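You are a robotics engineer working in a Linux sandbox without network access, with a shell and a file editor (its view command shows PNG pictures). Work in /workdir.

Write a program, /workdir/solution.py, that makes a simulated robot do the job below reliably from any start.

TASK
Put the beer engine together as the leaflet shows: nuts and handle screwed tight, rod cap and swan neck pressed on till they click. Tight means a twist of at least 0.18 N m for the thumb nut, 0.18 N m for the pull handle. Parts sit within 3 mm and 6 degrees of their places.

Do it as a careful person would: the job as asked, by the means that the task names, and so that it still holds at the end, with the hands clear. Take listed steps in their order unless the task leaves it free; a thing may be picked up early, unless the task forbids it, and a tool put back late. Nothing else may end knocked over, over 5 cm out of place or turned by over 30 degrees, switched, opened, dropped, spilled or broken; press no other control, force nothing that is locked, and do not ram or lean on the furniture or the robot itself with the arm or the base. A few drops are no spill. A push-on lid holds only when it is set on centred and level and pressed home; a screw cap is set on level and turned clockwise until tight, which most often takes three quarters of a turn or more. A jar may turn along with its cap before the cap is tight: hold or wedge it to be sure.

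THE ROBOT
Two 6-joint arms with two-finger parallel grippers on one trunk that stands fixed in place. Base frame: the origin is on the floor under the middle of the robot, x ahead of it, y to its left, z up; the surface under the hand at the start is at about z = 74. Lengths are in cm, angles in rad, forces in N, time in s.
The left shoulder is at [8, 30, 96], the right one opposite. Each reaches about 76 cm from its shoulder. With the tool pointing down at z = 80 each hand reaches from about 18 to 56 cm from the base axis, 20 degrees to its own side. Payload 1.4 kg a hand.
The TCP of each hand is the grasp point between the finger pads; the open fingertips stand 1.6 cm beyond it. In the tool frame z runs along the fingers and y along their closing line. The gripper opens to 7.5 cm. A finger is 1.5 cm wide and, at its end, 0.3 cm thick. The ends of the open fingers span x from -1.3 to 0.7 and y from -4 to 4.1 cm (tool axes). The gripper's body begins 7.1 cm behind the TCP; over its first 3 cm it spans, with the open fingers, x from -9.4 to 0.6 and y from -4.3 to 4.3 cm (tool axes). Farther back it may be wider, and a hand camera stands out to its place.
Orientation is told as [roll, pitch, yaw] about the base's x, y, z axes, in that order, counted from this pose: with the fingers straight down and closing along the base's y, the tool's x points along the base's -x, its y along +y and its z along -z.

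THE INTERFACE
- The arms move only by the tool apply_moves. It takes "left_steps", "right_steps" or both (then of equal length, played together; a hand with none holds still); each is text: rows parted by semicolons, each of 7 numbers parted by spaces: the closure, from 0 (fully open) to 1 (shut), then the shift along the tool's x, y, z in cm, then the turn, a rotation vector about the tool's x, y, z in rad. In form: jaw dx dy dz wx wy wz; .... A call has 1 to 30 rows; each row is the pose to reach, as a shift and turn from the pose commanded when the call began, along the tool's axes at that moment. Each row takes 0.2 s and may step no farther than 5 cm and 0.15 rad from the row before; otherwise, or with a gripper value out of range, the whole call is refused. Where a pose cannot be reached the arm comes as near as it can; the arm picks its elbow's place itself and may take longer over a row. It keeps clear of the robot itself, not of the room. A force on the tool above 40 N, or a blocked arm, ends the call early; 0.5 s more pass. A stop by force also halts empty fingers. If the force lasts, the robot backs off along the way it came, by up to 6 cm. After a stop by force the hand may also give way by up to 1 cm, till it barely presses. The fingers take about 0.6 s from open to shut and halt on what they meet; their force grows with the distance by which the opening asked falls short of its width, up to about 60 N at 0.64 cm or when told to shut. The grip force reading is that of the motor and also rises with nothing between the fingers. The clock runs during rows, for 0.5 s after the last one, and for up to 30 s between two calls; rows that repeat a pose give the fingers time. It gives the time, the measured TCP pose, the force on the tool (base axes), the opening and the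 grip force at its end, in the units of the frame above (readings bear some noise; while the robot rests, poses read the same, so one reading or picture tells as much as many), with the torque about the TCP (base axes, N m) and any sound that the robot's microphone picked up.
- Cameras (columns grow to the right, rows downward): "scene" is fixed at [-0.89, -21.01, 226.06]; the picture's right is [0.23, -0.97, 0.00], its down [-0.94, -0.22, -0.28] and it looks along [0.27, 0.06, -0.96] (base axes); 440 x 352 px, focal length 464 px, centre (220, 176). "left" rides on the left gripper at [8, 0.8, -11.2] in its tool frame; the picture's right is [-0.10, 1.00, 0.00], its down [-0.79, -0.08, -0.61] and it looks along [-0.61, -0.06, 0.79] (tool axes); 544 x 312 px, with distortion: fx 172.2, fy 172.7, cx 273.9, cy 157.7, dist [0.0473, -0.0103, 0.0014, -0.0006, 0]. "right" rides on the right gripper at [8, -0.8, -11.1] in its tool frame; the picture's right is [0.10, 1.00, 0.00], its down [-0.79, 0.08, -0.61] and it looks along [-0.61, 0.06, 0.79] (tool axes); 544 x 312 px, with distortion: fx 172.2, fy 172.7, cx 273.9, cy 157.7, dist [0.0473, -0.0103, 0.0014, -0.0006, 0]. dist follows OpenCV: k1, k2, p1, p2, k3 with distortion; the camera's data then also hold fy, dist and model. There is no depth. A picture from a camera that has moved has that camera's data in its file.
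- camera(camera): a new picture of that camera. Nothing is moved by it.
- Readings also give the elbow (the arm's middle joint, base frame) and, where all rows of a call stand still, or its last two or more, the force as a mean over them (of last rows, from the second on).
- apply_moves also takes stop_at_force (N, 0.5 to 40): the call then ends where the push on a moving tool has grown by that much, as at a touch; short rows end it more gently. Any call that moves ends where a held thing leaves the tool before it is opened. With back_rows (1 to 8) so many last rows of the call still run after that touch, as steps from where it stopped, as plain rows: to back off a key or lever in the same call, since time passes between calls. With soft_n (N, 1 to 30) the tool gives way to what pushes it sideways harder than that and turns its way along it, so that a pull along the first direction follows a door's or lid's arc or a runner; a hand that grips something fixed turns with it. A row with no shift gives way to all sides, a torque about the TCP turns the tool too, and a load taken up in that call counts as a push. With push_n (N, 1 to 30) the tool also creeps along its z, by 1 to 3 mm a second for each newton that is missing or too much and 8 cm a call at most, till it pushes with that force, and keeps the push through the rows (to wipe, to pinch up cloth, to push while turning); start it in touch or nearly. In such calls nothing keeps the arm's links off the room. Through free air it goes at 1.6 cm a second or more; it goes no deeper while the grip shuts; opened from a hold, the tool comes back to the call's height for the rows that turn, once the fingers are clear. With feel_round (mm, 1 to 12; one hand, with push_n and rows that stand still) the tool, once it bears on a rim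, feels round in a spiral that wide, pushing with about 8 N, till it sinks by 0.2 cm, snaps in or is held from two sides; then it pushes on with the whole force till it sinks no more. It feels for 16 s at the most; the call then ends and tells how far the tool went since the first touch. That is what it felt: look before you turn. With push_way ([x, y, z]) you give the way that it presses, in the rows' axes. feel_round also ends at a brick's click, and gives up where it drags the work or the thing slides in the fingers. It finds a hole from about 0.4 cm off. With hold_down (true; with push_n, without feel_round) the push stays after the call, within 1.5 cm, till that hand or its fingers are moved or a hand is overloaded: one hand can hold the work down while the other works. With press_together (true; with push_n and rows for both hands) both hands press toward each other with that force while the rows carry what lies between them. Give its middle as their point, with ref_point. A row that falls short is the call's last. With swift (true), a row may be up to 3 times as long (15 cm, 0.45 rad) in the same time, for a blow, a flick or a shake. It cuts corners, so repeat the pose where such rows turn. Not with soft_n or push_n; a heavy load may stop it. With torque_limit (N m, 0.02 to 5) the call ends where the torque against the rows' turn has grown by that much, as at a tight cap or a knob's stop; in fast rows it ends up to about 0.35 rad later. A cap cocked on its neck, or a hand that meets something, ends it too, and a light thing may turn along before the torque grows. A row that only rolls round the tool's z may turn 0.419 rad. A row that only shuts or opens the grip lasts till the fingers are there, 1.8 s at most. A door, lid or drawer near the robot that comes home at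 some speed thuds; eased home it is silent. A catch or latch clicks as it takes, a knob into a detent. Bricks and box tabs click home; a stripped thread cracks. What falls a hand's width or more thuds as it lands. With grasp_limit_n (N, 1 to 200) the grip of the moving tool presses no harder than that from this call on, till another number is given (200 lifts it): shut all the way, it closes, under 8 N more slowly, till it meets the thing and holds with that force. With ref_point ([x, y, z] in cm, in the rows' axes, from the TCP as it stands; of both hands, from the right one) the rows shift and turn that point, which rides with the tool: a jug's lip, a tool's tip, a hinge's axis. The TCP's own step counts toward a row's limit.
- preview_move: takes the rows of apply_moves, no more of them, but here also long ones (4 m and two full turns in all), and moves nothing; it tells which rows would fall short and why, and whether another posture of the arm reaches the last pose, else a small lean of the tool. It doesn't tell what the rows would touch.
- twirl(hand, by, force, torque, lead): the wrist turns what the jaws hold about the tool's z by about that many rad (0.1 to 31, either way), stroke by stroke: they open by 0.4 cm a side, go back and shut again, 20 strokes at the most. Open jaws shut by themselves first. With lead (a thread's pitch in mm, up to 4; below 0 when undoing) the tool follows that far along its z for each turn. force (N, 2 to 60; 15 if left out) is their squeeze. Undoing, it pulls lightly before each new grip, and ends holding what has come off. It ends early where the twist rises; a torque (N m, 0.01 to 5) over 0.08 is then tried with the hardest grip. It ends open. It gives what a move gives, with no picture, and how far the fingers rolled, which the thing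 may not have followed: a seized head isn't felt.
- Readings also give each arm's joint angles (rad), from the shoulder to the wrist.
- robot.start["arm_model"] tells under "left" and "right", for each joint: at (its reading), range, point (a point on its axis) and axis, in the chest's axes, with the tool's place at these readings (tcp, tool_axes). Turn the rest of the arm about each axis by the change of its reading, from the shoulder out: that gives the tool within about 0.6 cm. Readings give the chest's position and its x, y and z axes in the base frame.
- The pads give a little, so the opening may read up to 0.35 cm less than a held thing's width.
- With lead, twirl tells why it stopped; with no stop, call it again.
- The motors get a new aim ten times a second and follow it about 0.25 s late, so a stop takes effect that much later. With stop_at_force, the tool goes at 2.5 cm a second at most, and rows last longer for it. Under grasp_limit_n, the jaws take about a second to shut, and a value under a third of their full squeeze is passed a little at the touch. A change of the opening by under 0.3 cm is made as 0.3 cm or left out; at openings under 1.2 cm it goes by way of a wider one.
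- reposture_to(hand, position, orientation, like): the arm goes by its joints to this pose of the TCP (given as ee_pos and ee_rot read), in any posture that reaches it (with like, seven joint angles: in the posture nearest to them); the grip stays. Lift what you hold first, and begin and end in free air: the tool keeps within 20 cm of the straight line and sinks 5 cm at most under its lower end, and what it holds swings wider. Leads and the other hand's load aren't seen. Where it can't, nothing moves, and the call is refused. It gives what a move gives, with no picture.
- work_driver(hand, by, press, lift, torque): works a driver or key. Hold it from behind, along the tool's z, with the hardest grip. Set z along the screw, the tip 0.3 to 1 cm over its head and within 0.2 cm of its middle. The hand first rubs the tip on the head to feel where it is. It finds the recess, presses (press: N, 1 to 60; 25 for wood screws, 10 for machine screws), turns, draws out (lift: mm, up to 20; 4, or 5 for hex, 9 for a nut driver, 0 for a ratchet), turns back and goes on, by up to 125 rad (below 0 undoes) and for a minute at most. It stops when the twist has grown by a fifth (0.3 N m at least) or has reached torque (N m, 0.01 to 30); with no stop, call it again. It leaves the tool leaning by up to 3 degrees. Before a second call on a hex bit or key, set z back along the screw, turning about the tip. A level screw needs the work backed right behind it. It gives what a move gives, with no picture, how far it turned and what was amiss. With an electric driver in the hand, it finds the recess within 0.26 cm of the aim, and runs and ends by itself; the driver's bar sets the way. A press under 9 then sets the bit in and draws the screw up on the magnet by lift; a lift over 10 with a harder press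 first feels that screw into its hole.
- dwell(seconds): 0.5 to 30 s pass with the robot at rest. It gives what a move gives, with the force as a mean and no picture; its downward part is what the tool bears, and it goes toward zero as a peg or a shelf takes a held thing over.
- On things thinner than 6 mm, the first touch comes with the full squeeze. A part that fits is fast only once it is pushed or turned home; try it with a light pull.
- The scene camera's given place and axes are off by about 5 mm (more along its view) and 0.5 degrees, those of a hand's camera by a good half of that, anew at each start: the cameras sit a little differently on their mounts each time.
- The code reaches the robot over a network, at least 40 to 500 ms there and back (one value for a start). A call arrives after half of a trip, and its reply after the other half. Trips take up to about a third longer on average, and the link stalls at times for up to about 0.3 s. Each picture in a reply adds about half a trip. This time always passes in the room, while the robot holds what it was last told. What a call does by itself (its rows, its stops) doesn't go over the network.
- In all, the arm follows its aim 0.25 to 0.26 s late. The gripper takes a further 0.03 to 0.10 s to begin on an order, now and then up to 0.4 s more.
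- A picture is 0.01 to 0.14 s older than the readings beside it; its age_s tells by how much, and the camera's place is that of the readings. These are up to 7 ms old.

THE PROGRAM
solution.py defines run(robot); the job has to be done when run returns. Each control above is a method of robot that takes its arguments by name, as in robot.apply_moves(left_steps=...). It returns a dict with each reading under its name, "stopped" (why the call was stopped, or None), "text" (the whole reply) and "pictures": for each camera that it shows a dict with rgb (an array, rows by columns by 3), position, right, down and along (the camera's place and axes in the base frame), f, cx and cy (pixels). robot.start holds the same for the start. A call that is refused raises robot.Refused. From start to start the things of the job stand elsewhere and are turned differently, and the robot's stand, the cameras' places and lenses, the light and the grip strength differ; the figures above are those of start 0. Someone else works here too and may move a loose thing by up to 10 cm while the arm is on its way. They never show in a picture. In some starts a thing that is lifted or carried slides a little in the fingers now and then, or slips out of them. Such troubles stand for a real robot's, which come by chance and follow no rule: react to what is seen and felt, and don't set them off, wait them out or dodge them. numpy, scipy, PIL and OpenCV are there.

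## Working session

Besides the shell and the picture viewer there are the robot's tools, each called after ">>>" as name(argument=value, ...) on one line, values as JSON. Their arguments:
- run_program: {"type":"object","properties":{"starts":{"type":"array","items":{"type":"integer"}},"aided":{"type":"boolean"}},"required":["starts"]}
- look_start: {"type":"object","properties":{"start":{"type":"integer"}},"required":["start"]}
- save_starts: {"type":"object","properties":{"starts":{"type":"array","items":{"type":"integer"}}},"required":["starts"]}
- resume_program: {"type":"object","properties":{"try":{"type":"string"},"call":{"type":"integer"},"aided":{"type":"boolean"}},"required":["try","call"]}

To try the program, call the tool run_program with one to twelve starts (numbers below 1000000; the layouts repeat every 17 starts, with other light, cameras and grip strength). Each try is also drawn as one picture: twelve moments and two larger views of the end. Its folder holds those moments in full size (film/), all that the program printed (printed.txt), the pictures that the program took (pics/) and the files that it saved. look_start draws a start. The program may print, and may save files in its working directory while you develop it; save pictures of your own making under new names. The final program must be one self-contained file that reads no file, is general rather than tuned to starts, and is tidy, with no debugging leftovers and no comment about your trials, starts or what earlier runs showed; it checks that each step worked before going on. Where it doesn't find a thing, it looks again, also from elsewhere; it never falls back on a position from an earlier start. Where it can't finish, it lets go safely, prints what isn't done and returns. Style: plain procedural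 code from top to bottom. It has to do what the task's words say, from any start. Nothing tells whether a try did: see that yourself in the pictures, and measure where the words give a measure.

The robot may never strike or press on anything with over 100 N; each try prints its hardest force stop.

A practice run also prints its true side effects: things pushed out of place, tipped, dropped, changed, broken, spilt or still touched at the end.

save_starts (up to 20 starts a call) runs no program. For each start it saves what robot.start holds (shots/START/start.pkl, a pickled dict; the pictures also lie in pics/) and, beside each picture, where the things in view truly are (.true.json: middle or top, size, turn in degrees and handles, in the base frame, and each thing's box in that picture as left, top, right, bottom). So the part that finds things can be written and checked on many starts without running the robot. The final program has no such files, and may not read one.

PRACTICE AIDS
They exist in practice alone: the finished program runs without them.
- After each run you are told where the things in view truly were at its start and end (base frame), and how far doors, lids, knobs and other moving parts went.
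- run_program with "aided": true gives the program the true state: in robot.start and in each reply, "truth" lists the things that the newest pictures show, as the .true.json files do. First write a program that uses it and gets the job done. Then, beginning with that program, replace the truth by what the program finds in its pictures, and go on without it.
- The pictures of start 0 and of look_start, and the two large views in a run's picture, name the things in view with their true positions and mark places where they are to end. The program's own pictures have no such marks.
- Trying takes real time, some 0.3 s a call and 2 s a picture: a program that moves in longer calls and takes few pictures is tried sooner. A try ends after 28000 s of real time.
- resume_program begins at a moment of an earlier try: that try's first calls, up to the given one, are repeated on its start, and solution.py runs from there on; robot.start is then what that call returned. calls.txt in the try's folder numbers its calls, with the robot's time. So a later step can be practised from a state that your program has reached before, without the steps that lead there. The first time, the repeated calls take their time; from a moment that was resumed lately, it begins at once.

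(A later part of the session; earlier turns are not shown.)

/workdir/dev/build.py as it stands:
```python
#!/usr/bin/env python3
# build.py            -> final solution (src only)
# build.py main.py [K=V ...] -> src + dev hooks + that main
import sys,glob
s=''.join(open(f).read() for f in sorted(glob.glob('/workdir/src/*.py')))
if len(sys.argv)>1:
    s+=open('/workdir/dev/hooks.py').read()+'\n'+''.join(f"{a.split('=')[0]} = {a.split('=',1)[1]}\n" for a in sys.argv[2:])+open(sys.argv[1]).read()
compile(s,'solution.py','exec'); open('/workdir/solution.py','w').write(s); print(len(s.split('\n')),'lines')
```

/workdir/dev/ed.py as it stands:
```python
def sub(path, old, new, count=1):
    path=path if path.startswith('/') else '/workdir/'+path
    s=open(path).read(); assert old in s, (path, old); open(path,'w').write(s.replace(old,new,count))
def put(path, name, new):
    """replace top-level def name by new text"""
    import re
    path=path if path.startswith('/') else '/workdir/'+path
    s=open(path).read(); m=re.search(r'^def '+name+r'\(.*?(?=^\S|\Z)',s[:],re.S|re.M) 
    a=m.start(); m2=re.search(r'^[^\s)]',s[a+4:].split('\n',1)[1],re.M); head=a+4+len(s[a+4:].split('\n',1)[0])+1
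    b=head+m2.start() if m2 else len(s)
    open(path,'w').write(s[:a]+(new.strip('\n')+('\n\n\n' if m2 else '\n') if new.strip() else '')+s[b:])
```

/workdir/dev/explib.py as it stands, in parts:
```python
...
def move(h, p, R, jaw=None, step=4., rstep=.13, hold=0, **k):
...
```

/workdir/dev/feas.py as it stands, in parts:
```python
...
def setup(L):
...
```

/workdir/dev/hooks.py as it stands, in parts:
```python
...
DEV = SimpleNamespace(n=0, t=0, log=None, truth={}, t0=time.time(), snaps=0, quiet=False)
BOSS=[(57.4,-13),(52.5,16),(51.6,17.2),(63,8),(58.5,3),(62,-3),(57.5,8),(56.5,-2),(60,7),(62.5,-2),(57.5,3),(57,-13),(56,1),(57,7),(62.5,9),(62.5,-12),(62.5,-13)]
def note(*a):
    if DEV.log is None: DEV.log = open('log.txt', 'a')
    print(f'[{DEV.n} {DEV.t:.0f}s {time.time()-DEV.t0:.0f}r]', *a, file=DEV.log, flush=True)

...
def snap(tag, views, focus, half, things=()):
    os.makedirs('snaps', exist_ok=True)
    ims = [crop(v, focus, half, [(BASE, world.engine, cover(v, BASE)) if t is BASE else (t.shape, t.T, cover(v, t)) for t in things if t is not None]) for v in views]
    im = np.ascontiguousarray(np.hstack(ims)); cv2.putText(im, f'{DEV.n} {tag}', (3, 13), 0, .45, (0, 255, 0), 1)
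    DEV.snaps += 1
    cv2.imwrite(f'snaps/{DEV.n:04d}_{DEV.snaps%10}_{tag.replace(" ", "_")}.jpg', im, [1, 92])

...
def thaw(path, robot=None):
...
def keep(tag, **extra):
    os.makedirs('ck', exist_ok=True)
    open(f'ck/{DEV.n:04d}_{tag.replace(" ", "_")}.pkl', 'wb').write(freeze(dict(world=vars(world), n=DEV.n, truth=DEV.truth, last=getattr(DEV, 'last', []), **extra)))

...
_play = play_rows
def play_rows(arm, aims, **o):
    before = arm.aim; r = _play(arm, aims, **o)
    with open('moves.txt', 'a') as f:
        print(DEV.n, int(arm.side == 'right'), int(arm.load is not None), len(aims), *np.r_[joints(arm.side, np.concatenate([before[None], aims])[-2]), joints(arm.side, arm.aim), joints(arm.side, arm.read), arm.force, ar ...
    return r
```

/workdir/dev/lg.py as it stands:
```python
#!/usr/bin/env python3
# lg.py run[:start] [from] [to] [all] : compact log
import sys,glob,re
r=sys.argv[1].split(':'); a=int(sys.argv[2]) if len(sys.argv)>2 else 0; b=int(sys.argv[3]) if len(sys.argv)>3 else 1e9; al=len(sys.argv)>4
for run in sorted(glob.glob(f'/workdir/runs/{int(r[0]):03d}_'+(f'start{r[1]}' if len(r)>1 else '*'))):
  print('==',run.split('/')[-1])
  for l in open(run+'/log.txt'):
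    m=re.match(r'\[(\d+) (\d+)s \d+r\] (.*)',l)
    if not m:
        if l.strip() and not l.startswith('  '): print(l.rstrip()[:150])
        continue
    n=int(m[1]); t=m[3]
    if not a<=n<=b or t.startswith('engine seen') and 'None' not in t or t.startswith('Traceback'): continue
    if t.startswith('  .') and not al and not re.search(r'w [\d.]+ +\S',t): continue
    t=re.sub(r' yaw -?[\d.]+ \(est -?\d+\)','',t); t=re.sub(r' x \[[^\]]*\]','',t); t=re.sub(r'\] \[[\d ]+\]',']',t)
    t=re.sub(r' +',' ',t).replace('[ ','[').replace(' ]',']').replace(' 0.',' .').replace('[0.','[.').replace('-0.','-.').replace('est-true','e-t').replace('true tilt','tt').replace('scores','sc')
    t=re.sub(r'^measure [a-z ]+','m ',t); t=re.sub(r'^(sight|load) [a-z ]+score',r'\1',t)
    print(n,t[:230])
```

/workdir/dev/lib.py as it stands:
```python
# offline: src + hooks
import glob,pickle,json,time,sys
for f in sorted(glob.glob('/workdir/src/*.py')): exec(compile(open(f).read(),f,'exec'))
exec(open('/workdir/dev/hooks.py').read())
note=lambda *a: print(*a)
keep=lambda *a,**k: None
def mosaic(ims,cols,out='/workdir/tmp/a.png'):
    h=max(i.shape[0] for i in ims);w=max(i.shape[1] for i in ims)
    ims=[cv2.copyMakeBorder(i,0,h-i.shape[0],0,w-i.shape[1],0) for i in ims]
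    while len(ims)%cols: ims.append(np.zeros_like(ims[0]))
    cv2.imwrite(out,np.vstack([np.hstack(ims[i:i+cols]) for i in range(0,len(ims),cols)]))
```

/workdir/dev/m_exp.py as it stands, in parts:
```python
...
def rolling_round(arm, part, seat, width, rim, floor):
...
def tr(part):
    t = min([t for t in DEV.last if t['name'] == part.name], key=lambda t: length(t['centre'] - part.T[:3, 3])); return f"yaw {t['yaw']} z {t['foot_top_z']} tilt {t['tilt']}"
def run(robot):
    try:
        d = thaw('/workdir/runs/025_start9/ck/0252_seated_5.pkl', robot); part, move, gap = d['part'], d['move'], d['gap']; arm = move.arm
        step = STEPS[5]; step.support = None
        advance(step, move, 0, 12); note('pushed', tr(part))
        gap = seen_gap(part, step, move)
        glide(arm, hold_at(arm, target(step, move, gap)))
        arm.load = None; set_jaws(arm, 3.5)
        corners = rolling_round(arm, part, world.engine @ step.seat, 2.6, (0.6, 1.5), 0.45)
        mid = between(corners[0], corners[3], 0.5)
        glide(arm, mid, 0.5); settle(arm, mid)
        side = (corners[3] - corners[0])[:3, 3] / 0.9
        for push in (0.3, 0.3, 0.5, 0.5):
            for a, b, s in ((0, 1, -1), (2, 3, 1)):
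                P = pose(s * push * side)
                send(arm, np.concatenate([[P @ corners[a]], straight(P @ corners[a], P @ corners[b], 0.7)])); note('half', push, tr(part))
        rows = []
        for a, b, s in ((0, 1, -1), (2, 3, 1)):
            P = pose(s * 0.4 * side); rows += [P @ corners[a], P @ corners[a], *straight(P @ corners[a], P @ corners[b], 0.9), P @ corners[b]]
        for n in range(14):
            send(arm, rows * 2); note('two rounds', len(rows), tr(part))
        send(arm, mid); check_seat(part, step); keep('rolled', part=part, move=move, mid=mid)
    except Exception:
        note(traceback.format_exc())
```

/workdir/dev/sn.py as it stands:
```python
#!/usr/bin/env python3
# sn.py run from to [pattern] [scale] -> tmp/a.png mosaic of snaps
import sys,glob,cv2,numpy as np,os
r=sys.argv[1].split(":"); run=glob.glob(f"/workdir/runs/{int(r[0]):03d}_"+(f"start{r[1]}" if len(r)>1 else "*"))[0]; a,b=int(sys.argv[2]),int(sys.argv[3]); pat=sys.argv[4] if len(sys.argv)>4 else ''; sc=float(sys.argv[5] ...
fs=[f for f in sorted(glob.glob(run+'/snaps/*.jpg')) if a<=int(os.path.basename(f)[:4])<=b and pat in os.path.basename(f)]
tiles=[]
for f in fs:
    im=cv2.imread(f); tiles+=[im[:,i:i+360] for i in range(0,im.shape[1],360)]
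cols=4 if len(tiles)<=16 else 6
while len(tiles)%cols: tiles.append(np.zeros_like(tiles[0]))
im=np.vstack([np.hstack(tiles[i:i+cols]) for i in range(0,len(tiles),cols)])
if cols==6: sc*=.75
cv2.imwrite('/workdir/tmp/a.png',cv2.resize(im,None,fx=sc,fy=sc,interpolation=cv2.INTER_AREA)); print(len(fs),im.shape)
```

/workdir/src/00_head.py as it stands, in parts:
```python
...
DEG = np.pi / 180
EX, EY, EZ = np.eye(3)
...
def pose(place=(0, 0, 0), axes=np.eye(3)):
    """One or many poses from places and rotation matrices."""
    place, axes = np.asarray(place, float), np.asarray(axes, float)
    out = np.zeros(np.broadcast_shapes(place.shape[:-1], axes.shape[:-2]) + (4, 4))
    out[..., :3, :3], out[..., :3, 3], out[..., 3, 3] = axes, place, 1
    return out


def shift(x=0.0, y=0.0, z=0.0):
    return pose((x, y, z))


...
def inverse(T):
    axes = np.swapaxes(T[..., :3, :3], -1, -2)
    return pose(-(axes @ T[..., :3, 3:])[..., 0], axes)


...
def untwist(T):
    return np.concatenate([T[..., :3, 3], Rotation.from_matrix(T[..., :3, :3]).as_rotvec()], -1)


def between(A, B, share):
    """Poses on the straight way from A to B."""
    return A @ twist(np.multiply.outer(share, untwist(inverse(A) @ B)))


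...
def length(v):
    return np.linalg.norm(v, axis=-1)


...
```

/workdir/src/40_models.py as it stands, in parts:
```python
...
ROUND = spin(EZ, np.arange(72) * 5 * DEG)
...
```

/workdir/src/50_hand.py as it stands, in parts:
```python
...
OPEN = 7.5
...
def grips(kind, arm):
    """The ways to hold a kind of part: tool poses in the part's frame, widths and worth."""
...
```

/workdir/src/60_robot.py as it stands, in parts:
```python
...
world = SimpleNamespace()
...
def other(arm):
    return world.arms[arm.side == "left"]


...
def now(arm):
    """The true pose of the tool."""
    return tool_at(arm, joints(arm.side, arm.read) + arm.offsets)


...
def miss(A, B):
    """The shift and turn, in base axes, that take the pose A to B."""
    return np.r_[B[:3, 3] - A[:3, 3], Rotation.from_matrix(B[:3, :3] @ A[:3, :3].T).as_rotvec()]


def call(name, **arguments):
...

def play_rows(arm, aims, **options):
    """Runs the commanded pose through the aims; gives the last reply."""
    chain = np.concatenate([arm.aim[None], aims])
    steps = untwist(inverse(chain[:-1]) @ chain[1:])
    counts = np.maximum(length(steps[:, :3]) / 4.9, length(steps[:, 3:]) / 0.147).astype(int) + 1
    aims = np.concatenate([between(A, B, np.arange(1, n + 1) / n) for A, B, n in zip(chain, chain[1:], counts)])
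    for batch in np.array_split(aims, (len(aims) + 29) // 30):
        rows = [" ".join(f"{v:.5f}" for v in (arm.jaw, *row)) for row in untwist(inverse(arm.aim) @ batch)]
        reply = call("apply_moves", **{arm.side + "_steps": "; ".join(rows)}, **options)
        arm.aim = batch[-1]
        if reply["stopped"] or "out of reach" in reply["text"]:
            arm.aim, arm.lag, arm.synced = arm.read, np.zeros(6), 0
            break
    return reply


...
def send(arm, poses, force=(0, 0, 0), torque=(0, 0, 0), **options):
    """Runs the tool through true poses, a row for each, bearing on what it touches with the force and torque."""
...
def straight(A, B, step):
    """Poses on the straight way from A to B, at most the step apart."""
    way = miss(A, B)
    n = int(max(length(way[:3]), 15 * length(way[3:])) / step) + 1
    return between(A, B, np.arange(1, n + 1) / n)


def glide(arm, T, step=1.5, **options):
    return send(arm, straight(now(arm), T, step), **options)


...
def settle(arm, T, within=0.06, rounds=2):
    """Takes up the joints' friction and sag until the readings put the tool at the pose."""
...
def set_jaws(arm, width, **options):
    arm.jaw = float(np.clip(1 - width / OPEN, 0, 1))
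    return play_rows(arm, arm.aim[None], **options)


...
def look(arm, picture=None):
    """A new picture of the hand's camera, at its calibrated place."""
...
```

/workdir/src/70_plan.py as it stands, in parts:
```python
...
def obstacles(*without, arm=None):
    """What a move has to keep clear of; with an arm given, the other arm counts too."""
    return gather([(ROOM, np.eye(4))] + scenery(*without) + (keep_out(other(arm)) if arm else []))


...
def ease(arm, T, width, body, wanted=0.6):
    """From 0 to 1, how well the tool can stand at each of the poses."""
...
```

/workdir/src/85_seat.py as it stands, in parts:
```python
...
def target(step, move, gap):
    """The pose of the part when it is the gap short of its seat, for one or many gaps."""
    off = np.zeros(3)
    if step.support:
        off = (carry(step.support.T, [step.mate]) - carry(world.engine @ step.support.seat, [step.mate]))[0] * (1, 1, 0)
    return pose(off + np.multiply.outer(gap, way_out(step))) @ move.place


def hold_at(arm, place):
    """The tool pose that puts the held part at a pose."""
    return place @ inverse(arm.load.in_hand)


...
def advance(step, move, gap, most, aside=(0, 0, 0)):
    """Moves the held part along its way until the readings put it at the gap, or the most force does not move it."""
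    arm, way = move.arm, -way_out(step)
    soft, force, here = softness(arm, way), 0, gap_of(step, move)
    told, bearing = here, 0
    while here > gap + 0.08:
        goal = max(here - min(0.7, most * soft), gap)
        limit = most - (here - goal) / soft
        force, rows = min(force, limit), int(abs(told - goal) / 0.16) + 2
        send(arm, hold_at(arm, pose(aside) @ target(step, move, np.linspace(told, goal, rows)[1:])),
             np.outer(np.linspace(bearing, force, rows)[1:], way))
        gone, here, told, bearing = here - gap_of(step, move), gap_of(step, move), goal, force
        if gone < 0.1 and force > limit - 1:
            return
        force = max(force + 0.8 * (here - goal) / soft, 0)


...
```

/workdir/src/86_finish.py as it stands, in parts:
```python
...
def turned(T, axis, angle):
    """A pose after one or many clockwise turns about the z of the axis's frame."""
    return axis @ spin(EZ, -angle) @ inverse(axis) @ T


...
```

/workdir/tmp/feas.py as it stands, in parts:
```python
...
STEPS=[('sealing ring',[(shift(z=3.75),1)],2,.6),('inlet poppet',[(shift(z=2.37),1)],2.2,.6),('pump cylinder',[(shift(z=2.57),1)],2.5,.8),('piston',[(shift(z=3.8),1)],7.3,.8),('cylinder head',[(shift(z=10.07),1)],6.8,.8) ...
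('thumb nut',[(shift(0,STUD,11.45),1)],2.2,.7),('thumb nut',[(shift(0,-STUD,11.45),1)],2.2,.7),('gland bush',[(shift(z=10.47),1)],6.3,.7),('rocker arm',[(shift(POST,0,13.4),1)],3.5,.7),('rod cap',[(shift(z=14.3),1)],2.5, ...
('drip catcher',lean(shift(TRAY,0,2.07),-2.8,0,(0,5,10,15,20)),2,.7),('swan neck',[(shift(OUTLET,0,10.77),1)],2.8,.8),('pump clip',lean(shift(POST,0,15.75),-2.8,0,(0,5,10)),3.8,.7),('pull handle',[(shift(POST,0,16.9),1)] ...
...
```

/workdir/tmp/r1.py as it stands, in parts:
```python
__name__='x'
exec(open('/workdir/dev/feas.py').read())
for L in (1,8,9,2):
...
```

```bash
cd /workdir && python3 dev/lg.py 26 0 999 all | cut -c1-130 | head -90
```

```text
== 026_start9
253  . r 4 at [.17 3.33 13.85] F [-11 -5 6] w 2.49 
254  . r 1 at [.19 3.33 13.85] F [-2 0 9] w 2.49 
255  . r 1 at [.22 3.3 13.74] F [-9 -3 9] w 2.49 
256  . r 1 at [.21 3.29 13.69] F [-13 -4 10] w 2.49 
257  . r 1 at [.2 3.28 13.66] F [-10 -2 9] w 2.49 
258  . r 1 at [.19 3.27 13.66] F [-8 -2 10] w 2.49 
259  . r 1 at [.2 3.25 13.65] F [-5 0 11] w 2.49 
260  . r 1 at [.2 3.28 13.62] F [-10 -4 12] w 2.49 
261  . r 1 at [.18 3.26 13.58] F [-10 -3 11] w 2.49 
262  . r 1 at [.22 3.27 13.61] F [-4 0 13] w 2.49 
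263  . r 1 at [.18 3.23 13.54] F [-5 -1 14] w 2.49 
264  . r 1 at [.2 3.23 13.49] F [-10 -3 12] w 2.49 
265  . r 1 at [.2 3.23 13.47] F [-6 0 16] w 2.49 
266  . r 1 at [.2 3.23 13.44] F [-7 -1 14] w 2.49 
267  . r 1 at [.2 3.23 13.45] F [-5 -1 16] w 2.49 
268  . r 1 at [.21 3.23 13.46] F [-3 0 14] w 2.49 
269  . r 1 at [.21 3.21 13.46] F [-3 0 15] w 2.49 
270  . r 1 at [.2 3.21 13.41] F [-8 -2 13] w 2.49 
271  . r 1 at [.19 3.21 13.42] F [-4 0 15] w 2.49 
272  . r 1 at [.2 3.19 13.39] F [-8 -4 14] w 2.49 
272 pushed yaw -19.0 z [86.0, 87.6] tilt 0
274 m [-.11 4.27 11.82] z[.1 -.3] yaw99.8 sc [.46 .5 .39 .15] e-t [.28 .4 -.19] tt 0 z [86.0, 87.6] 
275  . r 2 at [.18 3.33 14.03] F [-4 -2 -2] w 2.49 
276  . r 1 at [.15 3.32 14.03] F [-2 -1 0] w 3.49 
276 tilt 30 run 1.2 best .00 []
276 tilt 35 run 1.3 best .00 []
276 tilt 40 run 1.4 best .00 []
276 tilt 45 run 1.5 best .00 []
276 tilt 50 run 1.6 best .52 [100]
276 tilt 55 run 1.9 best 1.60 [90 95 100]
276 tilt 60 run 2.2 best .00 []
276 tilt 65 run 2.6 best .00 []
276 tilt 70 run 3.3 best .00 []
276 tilt 75 run 4.3 best .00 []
277  . r 6 at [-.04 3.23 12.95] F [-1 0 1] w 3.49 
278  . r 1 at [-.07 3.11 12.87] F [8 4 1] w 3.49 
279  . r 1 at [.01 3.14 12.85] F [8 5 1] w 3.49 
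280  . r 4 at [.61 4.87 12.73] F [-8 -4 0] w 3.49 
280 half .3 yaw -25.0 z [86.0, 87.6] tilt 0
281  . r 4 at [-.67 3.05 12.87] F [5 3 0] w 3.49 
281 half .3 yaw -25.0 z [86.0, 87.6] tilt 0
282  . r 4 at [.61 4.92 12.75] F [-6 -2 -1] w 3.49 
282 half .3 yaw -36.0 z [86.0, 87.6] tilt 0
283  . r 4 at [-.69 3.29 12.85] F [7 4 1] w 3.49 
283 half .3 yaw -38.0 z [86.0, 87.6] tilt 0
284  . r 4 at [.66 4.82 12.79] F [5 5 0] w 3.5 
284 half .5 yaw -50.0 z [86.0, 87.6] tilt 0
285  . r 4 at [-.72 3.26 12.88] F [8 5 0] w 3.49 
285 half .5 yaw -55.0 z [86.0, 87.6] tilt 0
286  . r 4 at [.67 4.9 12.73] F [-8 -3 0] w 3.5 
286 half .5 yaw -72.0 z [86.0, 87.6] tilt 0
287  . r 4 at [-.78 3.12 12.9] F [9 6 -1] w 3.49 
287 half .5 yaw -77.0 z [86.0, 87.6] tilt 0
288  . r 24 at [-.76 3.25 12.82] F [5 2 1] w 3.49 
288 two rounds 12 yaw -104.0 z [86.0, 87.6] tilt 0
289  . r 24 at [-.74 3.25 12.81] F [1 -1 0] w 3.49 
289 two rounds 12 yaw -136.0 z [86.0, 87.6] tilt 0
290  . r 24 at [-.76 3.29 12.87] F [3 1 0] w 3.49 
290 two rounds 12 yaw -166.0 z [85.9, 87.5] tilt 0
291  . r 24 at [-.76 3.24 12.82] F [4 3 1] w 3.49 
291 two rounds 12 yaw 165.0 z [85.9, 87.5] tilt 0
292  . r 24 at [-.71 3.19 12.88] F [8 4 1] w 3.49 
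292 two rounds 12 yaw 132.0 z [85.9, 87.5] tilt 0
293  . r 24 at [-.74 3.27 12.85] F [9 6 1] w 3.49 
293 two rounds 12 yaw 103.0 z [85.9, 87.5] tilt 0
294  . r 24 at [-.76 3.18 12.86] F [7 4 1] w 3.49 
294 two rounds 12 yaw 75.0 z [85.9, 87.5] tilt 0
295  . r 24 at [-.73 3.31 12.87] F [9 5 0] w 3.49 
295 two rounds 12 yaw 38.0 z [85.9, 87.5] tilt 0
296  . r 24 at [-.76 3.12 12.84] F [6 2 1] w 3.49 
296 two rounds 12 yaw 10.0 z [85.9, 87.5] tilt 0
297  . r 24 at [-.73 3.21 12.86] F [9 5 0] w 3.49 
297 two rounds 12 yaw -28.0 z [85.9, 87.5] tilt 0
298  . r 24 at [-.71 3.23 12.81] F [5 2 1] w 3.49 
298 two rounds 12 yaw -62.0 z [85.9, 87.5] tilt 0
299  . r 24 at [-.7 3.25 12.88] F [9 4 0] w 3.49 
299 two rounds 12 yaw -91.0 z [85.9, 87.5] tilt 0
300  . r 24 at [-.76 3.13 12.83] F [5 3 0] w 3.49 
300 two rounds 12 yaw -127.0 z [85.9, 87.5] tilt 0
301  . r 24 at [-.75 3.15 12.83] F [6 2 0] w 3.49 
301 two rounds 12 yaw -159.0 z [85.8, 87.4] tilt 0
302  . r 1 at [-.06 3.08 12.92] F [8 6 -1] w 3.49 
304 CHECK thumb nut [-.07 4.27 11.75] z[.5 -.5] yaw99.8 sc [.04 .35] e-t [.28 .35 -.06] tt 0 z [85.8, 87.4]
```

```bash
cd /workdir && python3 - <<'E'
exec(open('dev/ed.py').read())
sub('src/85_seat.py',"force = max(force + 0.8 * (here - goal) / soft, 0)","force = max(force + 0.8 * (here - goal) / soft + 2.5 * (gone < 0.05), 0)")
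s=open('dev/m_exp.py').read()
a=s.index("        advance(step, move, 0, 12)"); b=s.index("        send(arm, mid); check_seat")
s=s[:a]+'''        glide(arm, hold_at(arm, target(step, move, gap)))
        arm.load = None; set_jaws(arm, 3.2)
        corners = rolling_round(arm, part, world.engine @ step.seat @ shift(z=0.3), 2.6, (0.6, 1.9), 0.45)
        mid = between(corners[0], corners[3], 0.5)
        glide(arm, mid, 0.5); settle(arm, mid)
        side = (corners[3] - corners[0])[:3, 3] / 0.9
        for push in (3, 5, 5, 8, 8, 12, 12):
            for a, b, s in ((0, 1, -1), (2, 3, 1)):
                P = pose(-s * 0.15 * side)
                rows = np.concatenate([[P @ corners[a]] * 3, straight(P @ corners[a], P @ corners[b], 0.6)])
                send(arm, rows, np.outer(np.r_[0, 0.7, np.ones(len(rows) - 2)], s * push * side))
                m = miss(now(arm), rows[-1]); note('half', push, tr(part), m[:3], np.degrees(m[3:]).round(1))
'''+s[b:]
open('dev/m_exp.py','w').write(s)
E
python3 dev/build.py dev/m_exp.py
```

```text
1798 lines
```

>>> resume_program(try="025_start9", call=252, aided=true)

```text
start 9: the program ran to its end; ended at 386 s after 22 calls; force stops 0; side effects: none; picture: runs/027_start9/film.png
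truly, at the start (base frame, cm): inlet poppet middle [41.8, 34.7, 75.3], turned 56.0 degrees; sealing ring middle [54.5, -23.8, 77.0], turned -109.0 degrees; pump cylinder middle [45.7, 47.1, 77.7], turned -100.0 degrees; piston middle [35.9, 24.6, 80.0], turned -174.0 degrees; cylinder head middle [34.4, -21.4, 75.3], turned 64.0 degrees; gland bush middle [52.2, 8.4, 75.1], turned -81.0 degrees; rocker arm middle [32.6, -36.9, 76.6], turned 105.0 degrees; pivot pin middle [50.8, -31.0, 76.8], turned -109.0 degrees; drip catcher middle [44.6, 11.4, 75.0], turned 104.0 degrees; pump clip middle [61.0, -53.8, 78.2], turned -145.0 degrees; thumb nut middle [75.2, -20.8, 74.8], turned -41.0 degrees; thumb nut middle [47.8, -10.6, 74.8], turned -122.0 degrees; rod cap middle [39.2, 1.9, 74.9], turned -37.0 degrees; swan neck middle [63.2, 30.1, 82.6], turned -85.0 degrees; pull handle middle [51.9, -37.7, 85.5], turned -109.0 degrees; parts block middle [59.0, 32.8, 75.0], turned -85.0 degrees
truly, at the end (base frame, cm): pump cylinder middle [62.1, -2.5, 80.4], turned -109.0 degrees; piston middle [62.1, -2.5, 83.8], turned 96.0 degrees; cylinder head middle [62.0, -1.0, 85.0], turned -91.0 degrees; gland bush middle [52.2, 8.4, 75.1], turned -81.0 degrees; rocker arm middle [32.6, -36.9, 76.6], turned 105.0 degrees; pivot pin middle [50.8, -31.0, 76.8], turned -109.0 degrees; drip catcher middle [44.6, 11.4, 75.0], turned 104.0 degrees; pump clip middle [61.0, -53.8, 78.2], turned -145.0 degrees; thumb nut middle [66.3, -2.5, 86.7], turned -22.0 degrees; swan neck middle [63.2, 30.1, 82.6], turned -85.0 degrees; pull handle middle [51.9, -37.7, 85.5], turned -109.0 degrees; leaflet middle [81.7, 16.6, 87.3], turned -95.0 degrees; parts block middle [59.0, 32.8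, 75.0], turned -85.0 degrees; peg board middle [52.4, -29.9, 75.7], turned -109.0 degrees
```

```bash
cd /workdir && python3 dev/lg.py 27 0 999 all | cut -c1-130 | grep -v 'best .00' | head -90
```

```text
== 027_start9
253  . r 1 at [.16 3.33 14.1] F [-3 -1 -1] w 2.49 
254  . r 1 at [.18 3.35 14.07] F [0 0 -1] w 3.19 
254 tilt 55 run 2.5 best 2.15 [95 100]
255  . r 3 at [.08 3.2 13.34] F [5 2 0] w 3.19 
256  . r 1 at [.1 3.09 13.13] F [1 1 1] w 3.19 
257  . r 1 at [.17 3.02 12.98] F [0 0 1] w 3.19 
258  . r 8 at [.54 5.33 12.71] F [-10 -4 -1] w 3.21 
258 half 3 yaw -50.0 z [86.0, 87.6] tilt 0 [.25 .35 .35] [.6 -.8 .4]
259  . r 8 at [-.69 3.18 13.01] F [-4 -4 -1] w 3.2 
259 half 3 yaw -81.0 z [86.0, 87.6] tilt 0 [-.18 -.5 .05] [-1.2 .5 -.9]
260  . r 8 at [.67 5.33 12.66] F [-11 -2 1] w 3.22 
260 half 5 yaw -110.0 z [86.0, 87.6] tilt 0 [.25 .48 .4] [1.1 -1. 1.]
261  . r 8 at [-.84 3.36 13.38] F [9 0 1] w 3.22 
261 half 5 yaw -142.0 z [86.0, 87.6] tilt 0 [-.36 -.65 -.32] [-1.6 1.2 -.8]
262  . r 8 at [.67 5.23 12.66] F [-8 0 0] w 3.22 
262 half 5 yaw -172.0 z [85.9, 87.5] tilt 0 [.35 .48 .4] [.6 -1. .8]
263  . r 8 at [-.84 3.45 13.26] F [7 0 -1] w 3.22 
263 half 5 yaw 155.0 z [85.9, 87.5] tilt 0 [-.45 -.66 -.2] [-1.4 .8 -.6]
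264  . r 8 at [.89 5.31 12.62] F [-8 3 0] w 3.25 
264 half 8 yaw 132.0 z [85.9, 87.5] tilt 0 [.27 .7 .44] [1.2 -1.1 1.2]
265  . r 8 at [-1.03 3.45 13.37] F [4 -3 -2] w 3.25 
265 half 8 yaw 106.0 z [85.9, 87.5] tilt 0 [-.45 -.85 -.31] [-2.2 1.1 -1.3]
266  . r 8 at [.86 5.3 12.57] F [-10 3 -1] w 3.25 
266 half 8 yaw 99.0 z [85.9, 87.5] tilt 0 [.27 .67 .49] [1.3 -1. 1.5]
267  . r 8 at [-1.07 3.53 13.37] F [7 -3 3] w 3.25 
267 half 8 yaw 79.0 z [85.9, 87.5] tilt 0 [-.53 -.89 -.31] [-1.9 1.2 -1.5]
268  . r 8 at [1.16 5.2 12.54] F [-9 7 1] w 3.27 
268 half 12 yaw 42.0 z [85.9, 87.5] tilt 0 [.37 .97 .52] [1.8 -1.3 1.8]
269  . r 9 at [-1.32 3.6 13.66] F [12 -3 -2] w 3.27 
269 half 12 yaw 20.0 z [85.9, 87.5] tilt 0 [-.6 -1.14 -.6] [-2.6 1.9 -1.8]
270  . r 9 at [1.13 5.21 12.53] F [-9 6 0] w 3.27 
270 half 12 yaw -19.0 z [85.9, 87.5] tilt 0 [.36 .94 .53] [1.8 -1.6 1.7]
271  . r 9 at [-1.33 3.64 13.8] F [13 -5 -1] w 3.27 
271 half 12 yaw -12.0 z [85.9, 87.5] tilt 0 [-.64 -1.15 -.74] [-2.8 1.9 -1.9]
272  . r 2 at [.19 3.08 13.01] F [0 0 1] w 3.19 
274 CHECK thumb nut [-.06 4.33 11.78] z[.7 -.2] yaw100.4 sc [.06 .32] e-t [.34 .34 -.13] tt 0 z [85.9, 87.5]
```

```bash
cd /workdir && python3 - <<'E'
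s=open('dev/m_exp.py').read()
a=s.index("        for push in (3, 5"); b=s.index("        send(arm, mid); check_seat")
s=s[:a]+'''        DEV.quiet = True
        for push, up in ((4, 0), (4, -0.3)):
            for a, b, s in ((0, 1, -1), (2, 3, 1)):
                P = pose(-s * 0.15 * side + up * EZ); out = []
                way = between(P @ corners[a], P @ corners[b], np.linspace(-0.2, 1.2, 11))
                send(arm, [way[0]] * 3, np.outer([0, .7, 1], s * push * side))
                for T in way:
                    send(arm, T, s * push * side)
                    L = (inverse(now(arm)) @ world.engine @ step.seat @ shift(z=0.7 + 1.0))[:3, 3]
                    out.append(f"({L[0]:.1f},{L[2]:.1f}){tr(part).split()[1][:-2]}")
                note('half', push, ' '.join(out))
                v = look(other(arm)); snap('roll', [v, look(arm)], part.T[:3, 3], 4, [part])
'''+s[b:]
open('dev/m_exp.py','w').write(s)
E
python3 dev/build.py dev/m_exp.py
```

```text
1804 lines
```

>>> resume_program(try="025_start9", call=252, aided=true)

```text
start 9: the program ran to its end; ended at 397 s after 63 calls; force stops 0; side effects: none; picture: runs/028_start9/film.png
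truly, at the start (base frame, cm): inlet poppet middle [41.8, 34.7, 75.3], turned 56.0 degrees; sealing ring middle [54.5, -23.8, 77.0], turned -109.0 degrees; pump cylinder middle [45.7, 47.1, 77.7], turned -100.0 degrees; piston middle [35.9, 24.6, 80.0], turned -174.0 degrees; cylinder head middle [34.4, -21.4, 75.3], turned 64.0 degrees; gland bush middle [52.2, 8.4, 75.1], turned -81.0 degrees; rocker arm middle [32.6, -36.9, 76.6], turned 105.0 degrees; pivot pin middle [50.8, -31.0, 76.8], turned -109.0 degrees; drip catcher middle [44.6, 11.4, 75.0], turned 104.0 degrees; pump clip middle [61.0, -53.8, 78.2], turned -145.0 degrees; thumb nut middle [75.2, -20.8, 74.8], turned -41.0 degrees; thumb nut middle [47.8, -10.6, 74.8], turned -122.0 degrees; rod cap middle [39.2, 1.9, 74.9], turned -37.0 degrees; swan neck middle [63.2, 30.1, 82.6], turned -85.0 degrees; pull handle middle [51.9, -37.7, 85.5], turned -109.0 degrees; parts block middle [59.0, 32.8, 75.0], turned -85.0 degrees
truly, at the end (base frame, cm): pump cylinder middle [62.1, -2.5, 80.4], turned -109.0 degrees; piston middle [62.1, -2.5, 83.8], turned 96.0 degrees; cylinder head middle [62.1, -1.0, 85.0], turned -90.0 degrees; gland bush middle [52.2, 8.4, 75.1], turned -81.0 degrees; rocker arm middle [32.6, -36.9, 76.6], turned 105.0 degrees; pivot pin middle [50.8, -31.0, 76.8], turned -109.0 degrees; drip catcher middle [44.6, 11.4, 75.0], turned 104.0 degrees; pump clip middle [61.0, -53.8, 78.2], turned -145.0 degrees; thumb nut middle [66.3, -2.5, 86.8], turned -91.0 degrees; swan neck middle [63.2, 30.1, 82.6], turned -85.0 degrees; pull handle middle [51.9, -37.7, 85.5], turned -109.0 degrees; leaflet middle [81.7, 16.6, 87.3], turned -95.0 degrees; parts block middle [59.0, 32.8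, 75.0], turned -85.0 degrees; peg board middle [52.4, -29.9, 75.7], turned -109.0 degrees
```

```bash
cd /workdir && grep half runs/028*/log.txt; python3 dev/sn.py 28 0 999 roll
```

```text
[268 362s 20r] half 4 (-0.9,1.5)-15 (-1.0,1.4)-16 (-0.8,1.1)-17 (-0.6,0.8)-20 (-0.5,0.5)-22 (-0.3,0.2)-25 (-0.1,-0.1)-27 (0.2,-0.4)-29 (0.3,-0.6)-31 (0.5,-1.0)-34 (0.7,-1.2)-35
[282 373s 34r] half 4 (1.5,-1.4)-34 (1.7,-1.2)-34 (1.6,-0.9)-34 (1.7,-0.7)-34 (1.7,-0.4)-34 (1.6,-0.2)-34 (1.6,0.1)-34 (1.6,0.5)-34 (1.6,0.6)-34 (1.6,1.0)-34 (1.4,1.5)-34
[296 384s 52r] half 4 (-0.1,1.3)-38 (-0.2,1.1)-40 (-0.3,0.9)-41 (-0.4,0.5)-41 (-0.4,0.2)-42 (-0.2,-0.0)-43 (-0.0,-0.3)-43 (0.1,-0.6)-44 (0.2,-0.8)-46 (0.4,-1.2)-49 (0.6,-1.4)-52
[310 396s 65r] half 4 (1.1,-1.6)-52 (1.2,-1.4)-52 (1.1,-1.1)-55 (0.9,-0.8)-62 (0.7,-0.5)-69 (0.4,-0.3)-72 (0.1,0.1)-76 (-0.1,0.3)-83 (-0.3,0.6)-86 (-0.6,1.0)-88 (-0.7,1.2)-91
4 (720, 1440, 3)
```

View /workdir/tmp/a.png

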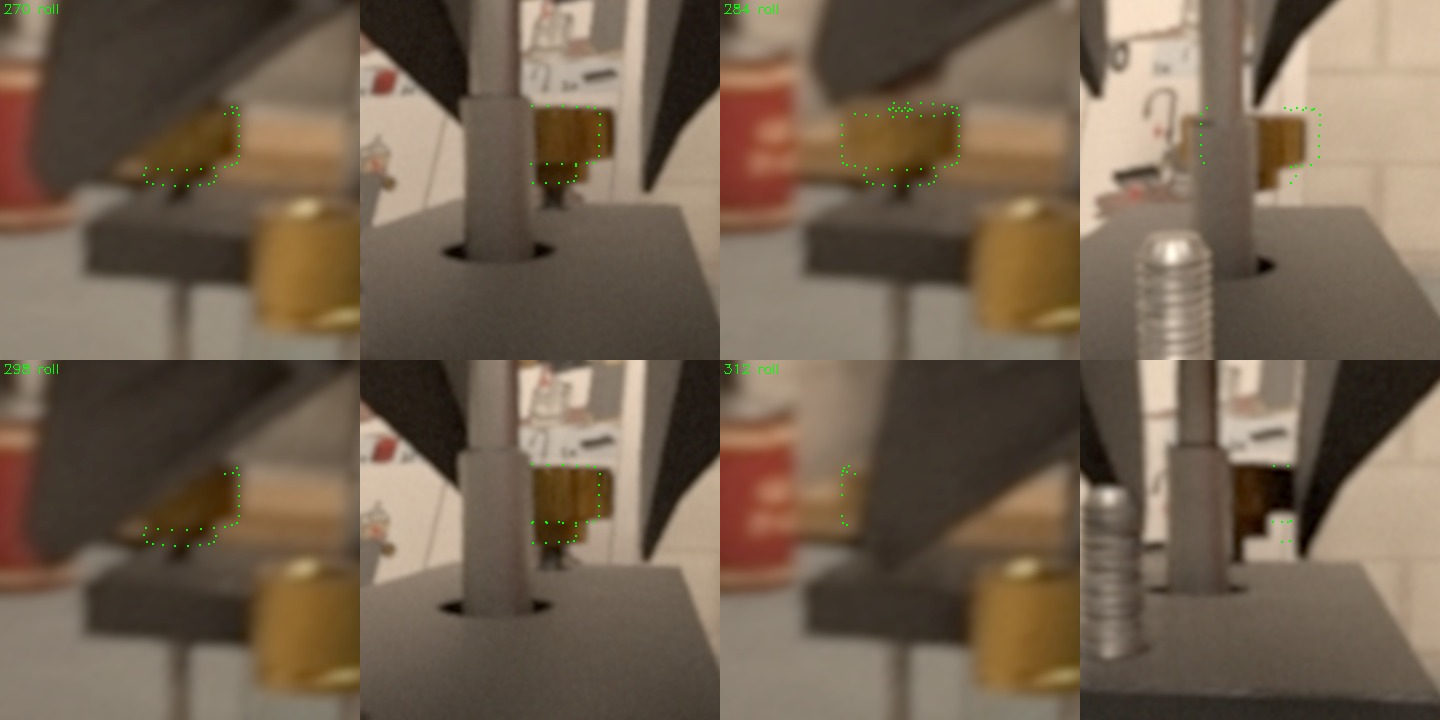

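```bash
cd /workdir && export OMP_NUM_THREADS=1 OPENBLAS_NUM_THREADS=1 && cat > tmp/arc.py <<'E'
__name__='x'
exec(open('/workdir/dev/feas.py').read())
def runs(ok):
    n=np.zeros(ok.shape,int); acc=np.ones(ok.shape,bool)
    for k in range(40):
        acc&=np.roll(ok,k,1); n+=acc
    return n
for L in map(int,sys.argv[1].split(',')):
    setup(L); out=[]
    for k,step in enumerate(STEPS):
        part=[t for t in world.things if t.name==step.name and not t.placed][0]
        if step.sweep>1:
            for arm in world.arms:
                G,w,worth=grips(part.kind,arm); good=worth>0.45; G,w,worth=G[good],w[good],worth[good]
                tools=(world.engine@step.seat@ROUND@G[:,None]); W=np.repeat(w,72)
                e=np.minimum(ease(arm,tools.reshape(-1,4,4),W+.7,obstacles(part)),ease(arm,tools.reshape(-1,4,4),W,obstacles(part))).reshape(-1,72)
                n=runs(e>0.45); i,j=np.unravel_index((n+.5*worth[:,None]).argmax(),n.shape)
                T=inverse(world.engine)@tools[i,j]
                out.append(f'{k}{arm.side[0]}:{5*n[i,j]-5}(t{np.degrees(np.arccos(-T[2,2])):.0f} z{G[i,2,3]:.1f})')
        part.placed=True; part.T=world.engine@(step.seat if k else shift(z=2.07))
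    print(L,BOSS[L],' '.join(out),flush=True)
E
python3 tmp/arc.py 0,1,3,4,5,6 > tmp/o1 & python3 tmp/arc.py 7,8,9,12,14,15 > tmp/o2; wait; cat tmp/o1 tmp/o2
```

```text
0 (57.4, -13) 5l:25(t80 z1.7) 5r:55(t35 z2.5) 6l:125(t80 z1.5) 6r:180(t10 z2.7) 14l:70(t100 z12.7) 14r:135(t80 z12.9)
1 (52.5, 16) 5l:135(t25 z2.1) 5r:10(t70 z1.4) 6l:195(t30 z1.8) 6r:105(t55 z1.8) 14l:125(t60 z13.2) 14r:130(t90 z12.8)
3 (63, 8) 5l:25(t80 z1.7) 5r:10(t70 z1.6) 6l:135(t70 z1.3) 6r:100(t90 z1.1) 14l:110(t90 z12.8) 14r:125(t90 z12.8)
4 (58.5, 3) 5l:35(t80 z1.7) 5r:20(t65 z1.4) 6l:140(t70 z1.3) 6r:125(t55 z1.8) 14l:110(t100 z12.7) 14r:130(t80 z12.9)
5 (62, -3) 5l:25(t80 z1.7) 5r:20(t65 z1.4) 6l:135(t80 z1.7) 6r:125(t50 z1.9) 14l:90(t100 z12.7) 14r:130(t90 z12.8)
6 (57.5, 8) 5l:40(t35 z2.2) 5r:20(t65 z1.4) 6l:160(t35 z2.1) 6r:115(t55 z1.8) 14l:115(t100 z12.7) 14r:130(t90 z12.8)
7 (56.5, -2) 5l:40(t80 z1.7) 5r:30(t40 z2.4) 6l:140(t70 z1.3) 6r:145(t50 z1.6) 14l:100(t90 z12.8) 14r:135(t80 z12.9)
8 (60, 7) 5l:30(t80 z1.7) 5r:20(t70 z1.6) 6l:140(t45 z1.7) 6r:105(t55 z1.8) 14l:115(t100 z12.7) 14r:135(t90 z12.8)
9 (62.5, -2) 5l:25(t80 z1.7) 5r:20(t65 z1.4) 6l:130(t80 z1.5) 6r:120(t55 z1.8) 14l:90(t100 z12.7) 14r:130(t90 z12.8)
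12 (56, 1) 5l:40(t80 z1.7) 5r:20(t45 z1.7) 6l:145(t45 z1.7) 6r:140(t50 z1.6) 14l:105(t90 z12.8) 14r:130(t80 z12.9)
14 (62.5, 9) 5l:25(t80 z1.7) 5r:10(t80 z1.5) 6l:140(t70 z1.4) 6r:100(t90 z1.2) 14l:115(t100 z12.7) 14r:125(t90 z12.8)
15 (62.5, -12) 5l:10(t80 z1.7) 5r:25(t40 z2.4) 6l:110(t80 z1.5) 6r:140(t50 z1.7) 14l:45(t100 z12.7) 14r:130(t80 z12.9)
```

```bash
cd /workdir && python3 - <<'E'
exec(open('dev/ed.py').read())
put('src/60_robot.py','play_rows','''
def play_rows(arm, aims, jaws=None, **options):
    """Runs the commanded pose through the aims, and the jaws through their closures if given; gives the last reply."""
    chain = np.concatenate([arm.aim[None], aims])
    steps = untwist(inverse(chain[:-1]) @ chain[1:])
    counts = np.maximum(length(steps[:, :3]) / 4.9, length(steps[:, 3:]) / 0.147).astype(int) + 1
    aims = np.concatenate([between(A, B, np.arange(1, n + 1) / n) for A, B, n in zip(chain, chain[1:], counts)])
    jaws = np.repeat(np.broadcast_to(arm.jaw if jaws is None else jaws, len(counts)), counts)
    for batch in np.array_split(np.arange(len(aims)), (len(aims) + 29) // 30):
        rows = np.column_stack([jaws[batch], untwist(inverse(arm.aim) @ aims[batch])])
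        text = "; ".join(" ".join(f"{v:.5f}" for v in row) for row in rows)
        reply = call("apply_moves", **{arm.side + "_steps": text}, **options)
        arm.aim, arm.jaw = aims[batch[-1]], jaws[batch[-1]]
        if reply["stopped"] or "out of reach" in reply["text"]:
            arm.aim, arm.lag, arm.synced = arm.read, np.zeros(6), 0
            break
    return reply
''')
sub('dev/hooks.py',"def play_rows(arm, aims, **o):\n    before = arm.aim; r = _play(arm, aims, **o)","def play_rows(arm, aims, jaws=None, **o):\n    before = arm.aim; r = _play(arm, aims, jaws, **o)")
E
cat > dev/m_exp.py <<'E'
exec(open('/workdir/dev/steps.py').read())
def tr(part):
    t = min([t for t in DEV.last if t['name'] == part.name], key=lambda t: length(t['centre'] - part.T[:3, 3])); return f"yaw {t['yaw']} z {t['foot_top_z']}"
def run(robot):
    try:
        d = thaw('/workdir/runs/025_start9/ck/0252_seated_5.pkl', robot); part, move, gap = d['part'], d['move'], d['gap']; arm = move.arm
        step = STEPS[5]; step.support = None; DEV.quiet = True
        arc = 21 * DEG; n = 3; shut = arm.width - 0.17; held = part.in_hand
        def stroke(count, shut):
            place = target(step, move, gap); T = place @ inverse(held)
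            a = np.r_[arc + 0.01, np.linspace(arc, 0, n + 1)[1:], -0.01, np.linspace(0, arc, n + 1)[1:]]
            w = np.r_[np.full(n + 1, move.width + 0.6), np.full(n + 1, shut)]
            r = send(arm, turned(T, place, np.tile(a, count)), jaws=1 - np.tile(w, count) / OPEN, grasp_limit_n=200)
            m = miss(now(arm), turned(T, place, arc))
            tz = arm.torque[2] + np.cross((now(arm)[:3, 3] - place[:3, 3]) / 100, arm.force)[2]
            note('S', f'gap {gap:.2f}', m[:3], np.degrees(m[3:]).round(1), 'tz %.2f' % tz, 'grip', r['right_finger_force'], tr(part), r['text'].split('heard:')[1][:20] if 'heard' in r['text'] else '')
            return tz
        high = 0
        for k in range(60):
            tz = stroke(3, shut); gap = max(gap - 3 * arc / (2 * np.pi) * 0.095, 0)
            high = high + 1 if tz > 0.3 else 0
            keep('stroke', part=part, move=move, gap=gap, held=held)
            if high > 1: break
        for less in (0, 0.1, 0.2, 0.3, 0.5): stroke(1, shut - less)
    except Exception:
        note(traceback.format_exc())
E
python3 dev/build.py dev/m_exp.py
```

```text
1790 lines
```

>>> resume_program(try="025_start9", call=252, aided=true)

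```text
start 9: the program ran to its end; ended at 687 s after 65 calls; force stops 0; side effects: be nut is still touched; picture: runs/029_start9/film.png
truly, at the start (base frame, cm): inlet poppet middle [41.8, 34.7, 75.3], turned 56.0 degrees; sealing ring middle [54.5, -23.8, 77.0], turned -109.0 degrees; pump cylinder middle [45.7, 47.1, 77.7], turned -100.0 degrees; piston middle [35.9, 24.6, 80.0], turned -174.0 degrees; cylinder head middle [34.4, -21.4, 75.3], turned 64.0 degrees; gland bush middle [52.2, 8.4, 75.1], turned -81.0 degrees; rocker arm middle [32.6, -36.9, 76.6], turned 105.0 degrees; pivot pin middle [50.8, -31.0, 76.8], turned -109.0 degrees; drip catcher middle [44.6, 11.4, 75.0], turned 104.0 degrees; pump clip middle [61.0, -53.8, 78.2], turned -145.0 degrees; thumb nut middle [75.2, -20.8, 74.8], turned -41.0 degrees; thumb nut middle [47.8, -10.6, 74.8], turned -122.0 degrees; rod cap middle [39.2, 1.9, 74.9], turned -37.0 degrees; swan neck middle [63.2, 30.1, 82.6], turned -85.0 degrees; pull handle middle [51.9, -37.7, 85.5], turned -109.0 degrees; parts block middle [59.0, 32.8, 75.0], turned -85.0 degrees
truly, at the end (base frame, cm): pump cylinder middle [62.0, -2.5, 80.4], turned -108.0 degrees; piston middle [62.1, -2.5, 83.8], turned 96.0 degrees; cylinder head middle [62.1, -1.0, 85.3], turned -90.0 degrees; gland bush middle [52.2, 8.4, 75.1], turned -81.0 degrees; rocker arm middle [32.6, -36.9, 76.6], turned 105.0 degrees; pivot pin middle [50.8, -31.0, 76.8], turned -109.0 degrees; drip catcher middle [44.6, 11.4, 75.0], turned 104.0 degrees; pump clip middle [61.0, -53.8, 78.2], turned -145.0 degrees; thumb nut middle [66.3, -2.5, 86.1], turned 36.0 degrees; swan neck middle [63.2, 30.1, 82.6], turned -85.0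 degrees; pull handle middle [51.9, -37.7, 85.5], turned -109.0 degrees; leaflet middle [81.7, 16.6, 87.3], turned -95.0 degrees; parts block middle [59.0, 32.8, 75.0], turned -85.0 degrees; peg board middle [52.4, -29.9, 75.7], turned -109.0 degrees
```

```bash
cd /workdir; tail -1 runs/029*/log.txt | cut -c1-20; python3 dev/lg.py 29 0 999 all | cut -c1-130 | awk 'NR<6 || NR%5==0 || NR>34'
```

```text
[317 687s 487r] S ga
== 029_start9
253 S gap .71 [.01 -.09 .1] [.1 -.3 -.4] tz .13 grip 15.6 yaw -58.0 z [86.0, 87.6] 
254 S gap .69 [-.11 . .01] [-.2 . -.2] tz .13 grip 15.9 yaw -108.0 z [86.0, 87.6] 
255 S gap .67 [-.01 .02 .03] [.1 .1 -.1] tz .14 grip 15.6 yaw -155.0 z [86.0, 87.6] 
256 S gap .66 [-. -.06 .13] [.1 -.1 -.4] tz .13 grip 16.5 yaw 166.0 z [85.9, 87.5] 
261 S gap .57 [.01 -.07 .09] [-. -.1 -.6] tz .15 grip 15.6 yaw -63.0 z [85.9, 87.5] 
266 S gap .49 [-.04 -.01 .01] [-.1 -. -.2] tz .15 grip 16.5 yaw 65.0 z [85.8, 87.4] 
271 S gap .41 [-.09 -.04 .11] [-.1 -.4 -.2] tz .18 grip 16.7 yaw -164.0 z [85.7, 87.4] 
276 S gap .32 [-.02 -.03 .11] [-. -.2 -.5] tz .17 grip 16.3 yaw -35.0 z [85.7, 87.3] 
281 S gap .24 [-.01 -.12 .01] [-.1 -.1 -.6] tz .07 grip 16.6 yaw 103.0 z [85.6, 87.2] 
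286 S gap .16 [-.15 -.05 .02] [-.3 .1 -.7] tz .13 grip 16.3 yaw -133.0 z [85.6, 87.2] 
287 S gap .14 [-.15 -.03 -.07] [-.2 . -.1] tz -.07 grip 16.0 yaw -177.0 z [85.5, 87.1] 
288 S gap .13 [-.11 -.05 .05] [-.3 -.1 -.4] tz .13 grip 16.1 yaw 140.0 z [85.5, 87.1] 
289 S gap .11 [-.04 -.12 .05] [. -.3 -.5] tz .18 grip 15.1 yaw 92.0 z [85.5, 87.1] 
290 S gap .09 [-.1 -. .06] [-. -.1 -.5] tz .18 grip 16.5 yaw 45.0 z [85.5, 87.1] 
291 S gap .08 [-.18 -.09 -.02] [-.1 -.1 -.5] tz .09 grip 16.4 yaw 5.0 z [85.5, 87.1] 
292 S gap .06 [-.08 -.01 .03] [-. -.3 -.3] tz .17 grip 16.6 yaw -43.0 z [85.5, 87.1] 
293 S gap .04 [-.13 -.06 -.11] [.1 -.1 -.4] tz .01 grip 9.9 yaw -87.0 z [85.5, 87.1] 
294 S gap .03 [-.12 -.1 -.02] [-.2 -.3 -.5] tz .05 grip 16.5 yaw -138.0 z [85.5, 87.1] 
295 S gap .01 [-.1 -.07 .13] [.1 -.1 -.6] tz .20 grip 16.6 yaw 175.0 z [85.4, 87.0] 
296 S gap .00 [-.12 -.1 -.03] [-.2 .2 -.5] tz .17 grip 16.1 yaw 134.0 z [85.4, 87.0] 
297 S gap .00 [-.13 -.02 .03] [-.2 -.1 -.7] tz .06 grip 16.6 yaw 85.0 z [85.4, 87.0] 
298 S gap .00 [-.11 -.01 -.] [. -.2 -.2] tz .15 grip 16.4 yaw 44.0 z [85.4, 87.0] 
299 S gap .00 [-.09 -.05 .05] [.1 -.2 -.7] tz .11 grip 15.1 yaw 2.0 z [85.4, 87.0] 
300 S gap .00 [-.1 -.04 .03] [-. -.3 -.6] tz .11 grip 17.2 yaw -39.0 z [85.4, 87.0] 
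301 S gap .00 [-.13 -.03 -.] [-.1 -.3 -.8] tz .14 grip 16.4 yaw -87.0 z [85.4, 87.0] 
302 S gap .00 [-.09 -.02 .06] [-.1 -.3 -.7] tz .16 grip 16.1 yaw -128.0 z [85.4, 87.0] 
303 S gap .00 [-.08 -.05 -.01] [. -.3 -1.2] tz .23 grip 16.1 yaw -175.0 z [85.3, 86.9] 
304 S gap .00 [-.04 -.05 .05] [.3 -.4 -.7] tz .21 grip 16.6 yaw 176.0 z [85.3, 86.9] 
305 S gap .00 [-.12 -.14 -.04] [.2 -.4 -1.1] tz .20 grip 13.4 yaw 156.0 z [85.3, 86.9] 
306 S gap .00 [-.17 .01 -.01] [.3 -.2 -.5] tz .07 grip 14.5 yaw 151.0 z [85.3, 86.9] 
307 S gap .00 [-.13 -.05 .02] [.3 -.1 -.8] tz .18 grip 17.2 yaw 132.0 z [85.3, 86.9] 
308 S gap .00 [-.13 -.11 .03] [.2 -.2 -1.] tz .24 grip 14.2 yaw 126.0 z [85.3, 86.9] 
309 S gap .00 [-.07 -.05 .02] [.2 -.3 -.4] tz .19 grip 17.9 yaw 122.0 z [85.3, 86.9] 
310 S gap .00 [-.08 -.14 -.02] [.3 -.3 -1.] tz .25 grip 17.6 yaw 95.0 z [85.3, 86.9] 
311 S gap .00 [-.1 -.05 .02] [.1 -.5 -.8] tz .20 grip 14.3 yaw 93.0 z [85.3, 86.9] 
312 S gap .00 [-.12 .01 .13] [.1 -.2 -.8] tz .13 grip 15.7 yaw 90.0 z [85.3, 86.9] 
313 S gap .00 [-.13 -.04 .01] [.2 -.4 -.7] tz .22 grip 17.3 yaw 86.0 z [85.3, 86.9] 
314 S gap .00 [-.11 -.06 -.04] [-.1 -.3 -.7] tz .19 grip 21.2 yaw 67.0 z [85.3, 86.9] 
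315 S gap .00 [-.12 -.09 -.09] [.5 -.2 -1.2] tz .13 grip 29.8 yaw 64.0 z [85.3, 86.9] 
316 S gap .00 [-.08 -.13 .01] [.2 -.4 -1.5] tz .35 grip 44.4 yaw 49.0 z [85.3, 86.9] 
317 S gap .00 [-.01 -.16 .01] [.1 -.6 -1.8] tz .24 grip 54.5 yaw 36.0 z [85.3, 86.9] 
```

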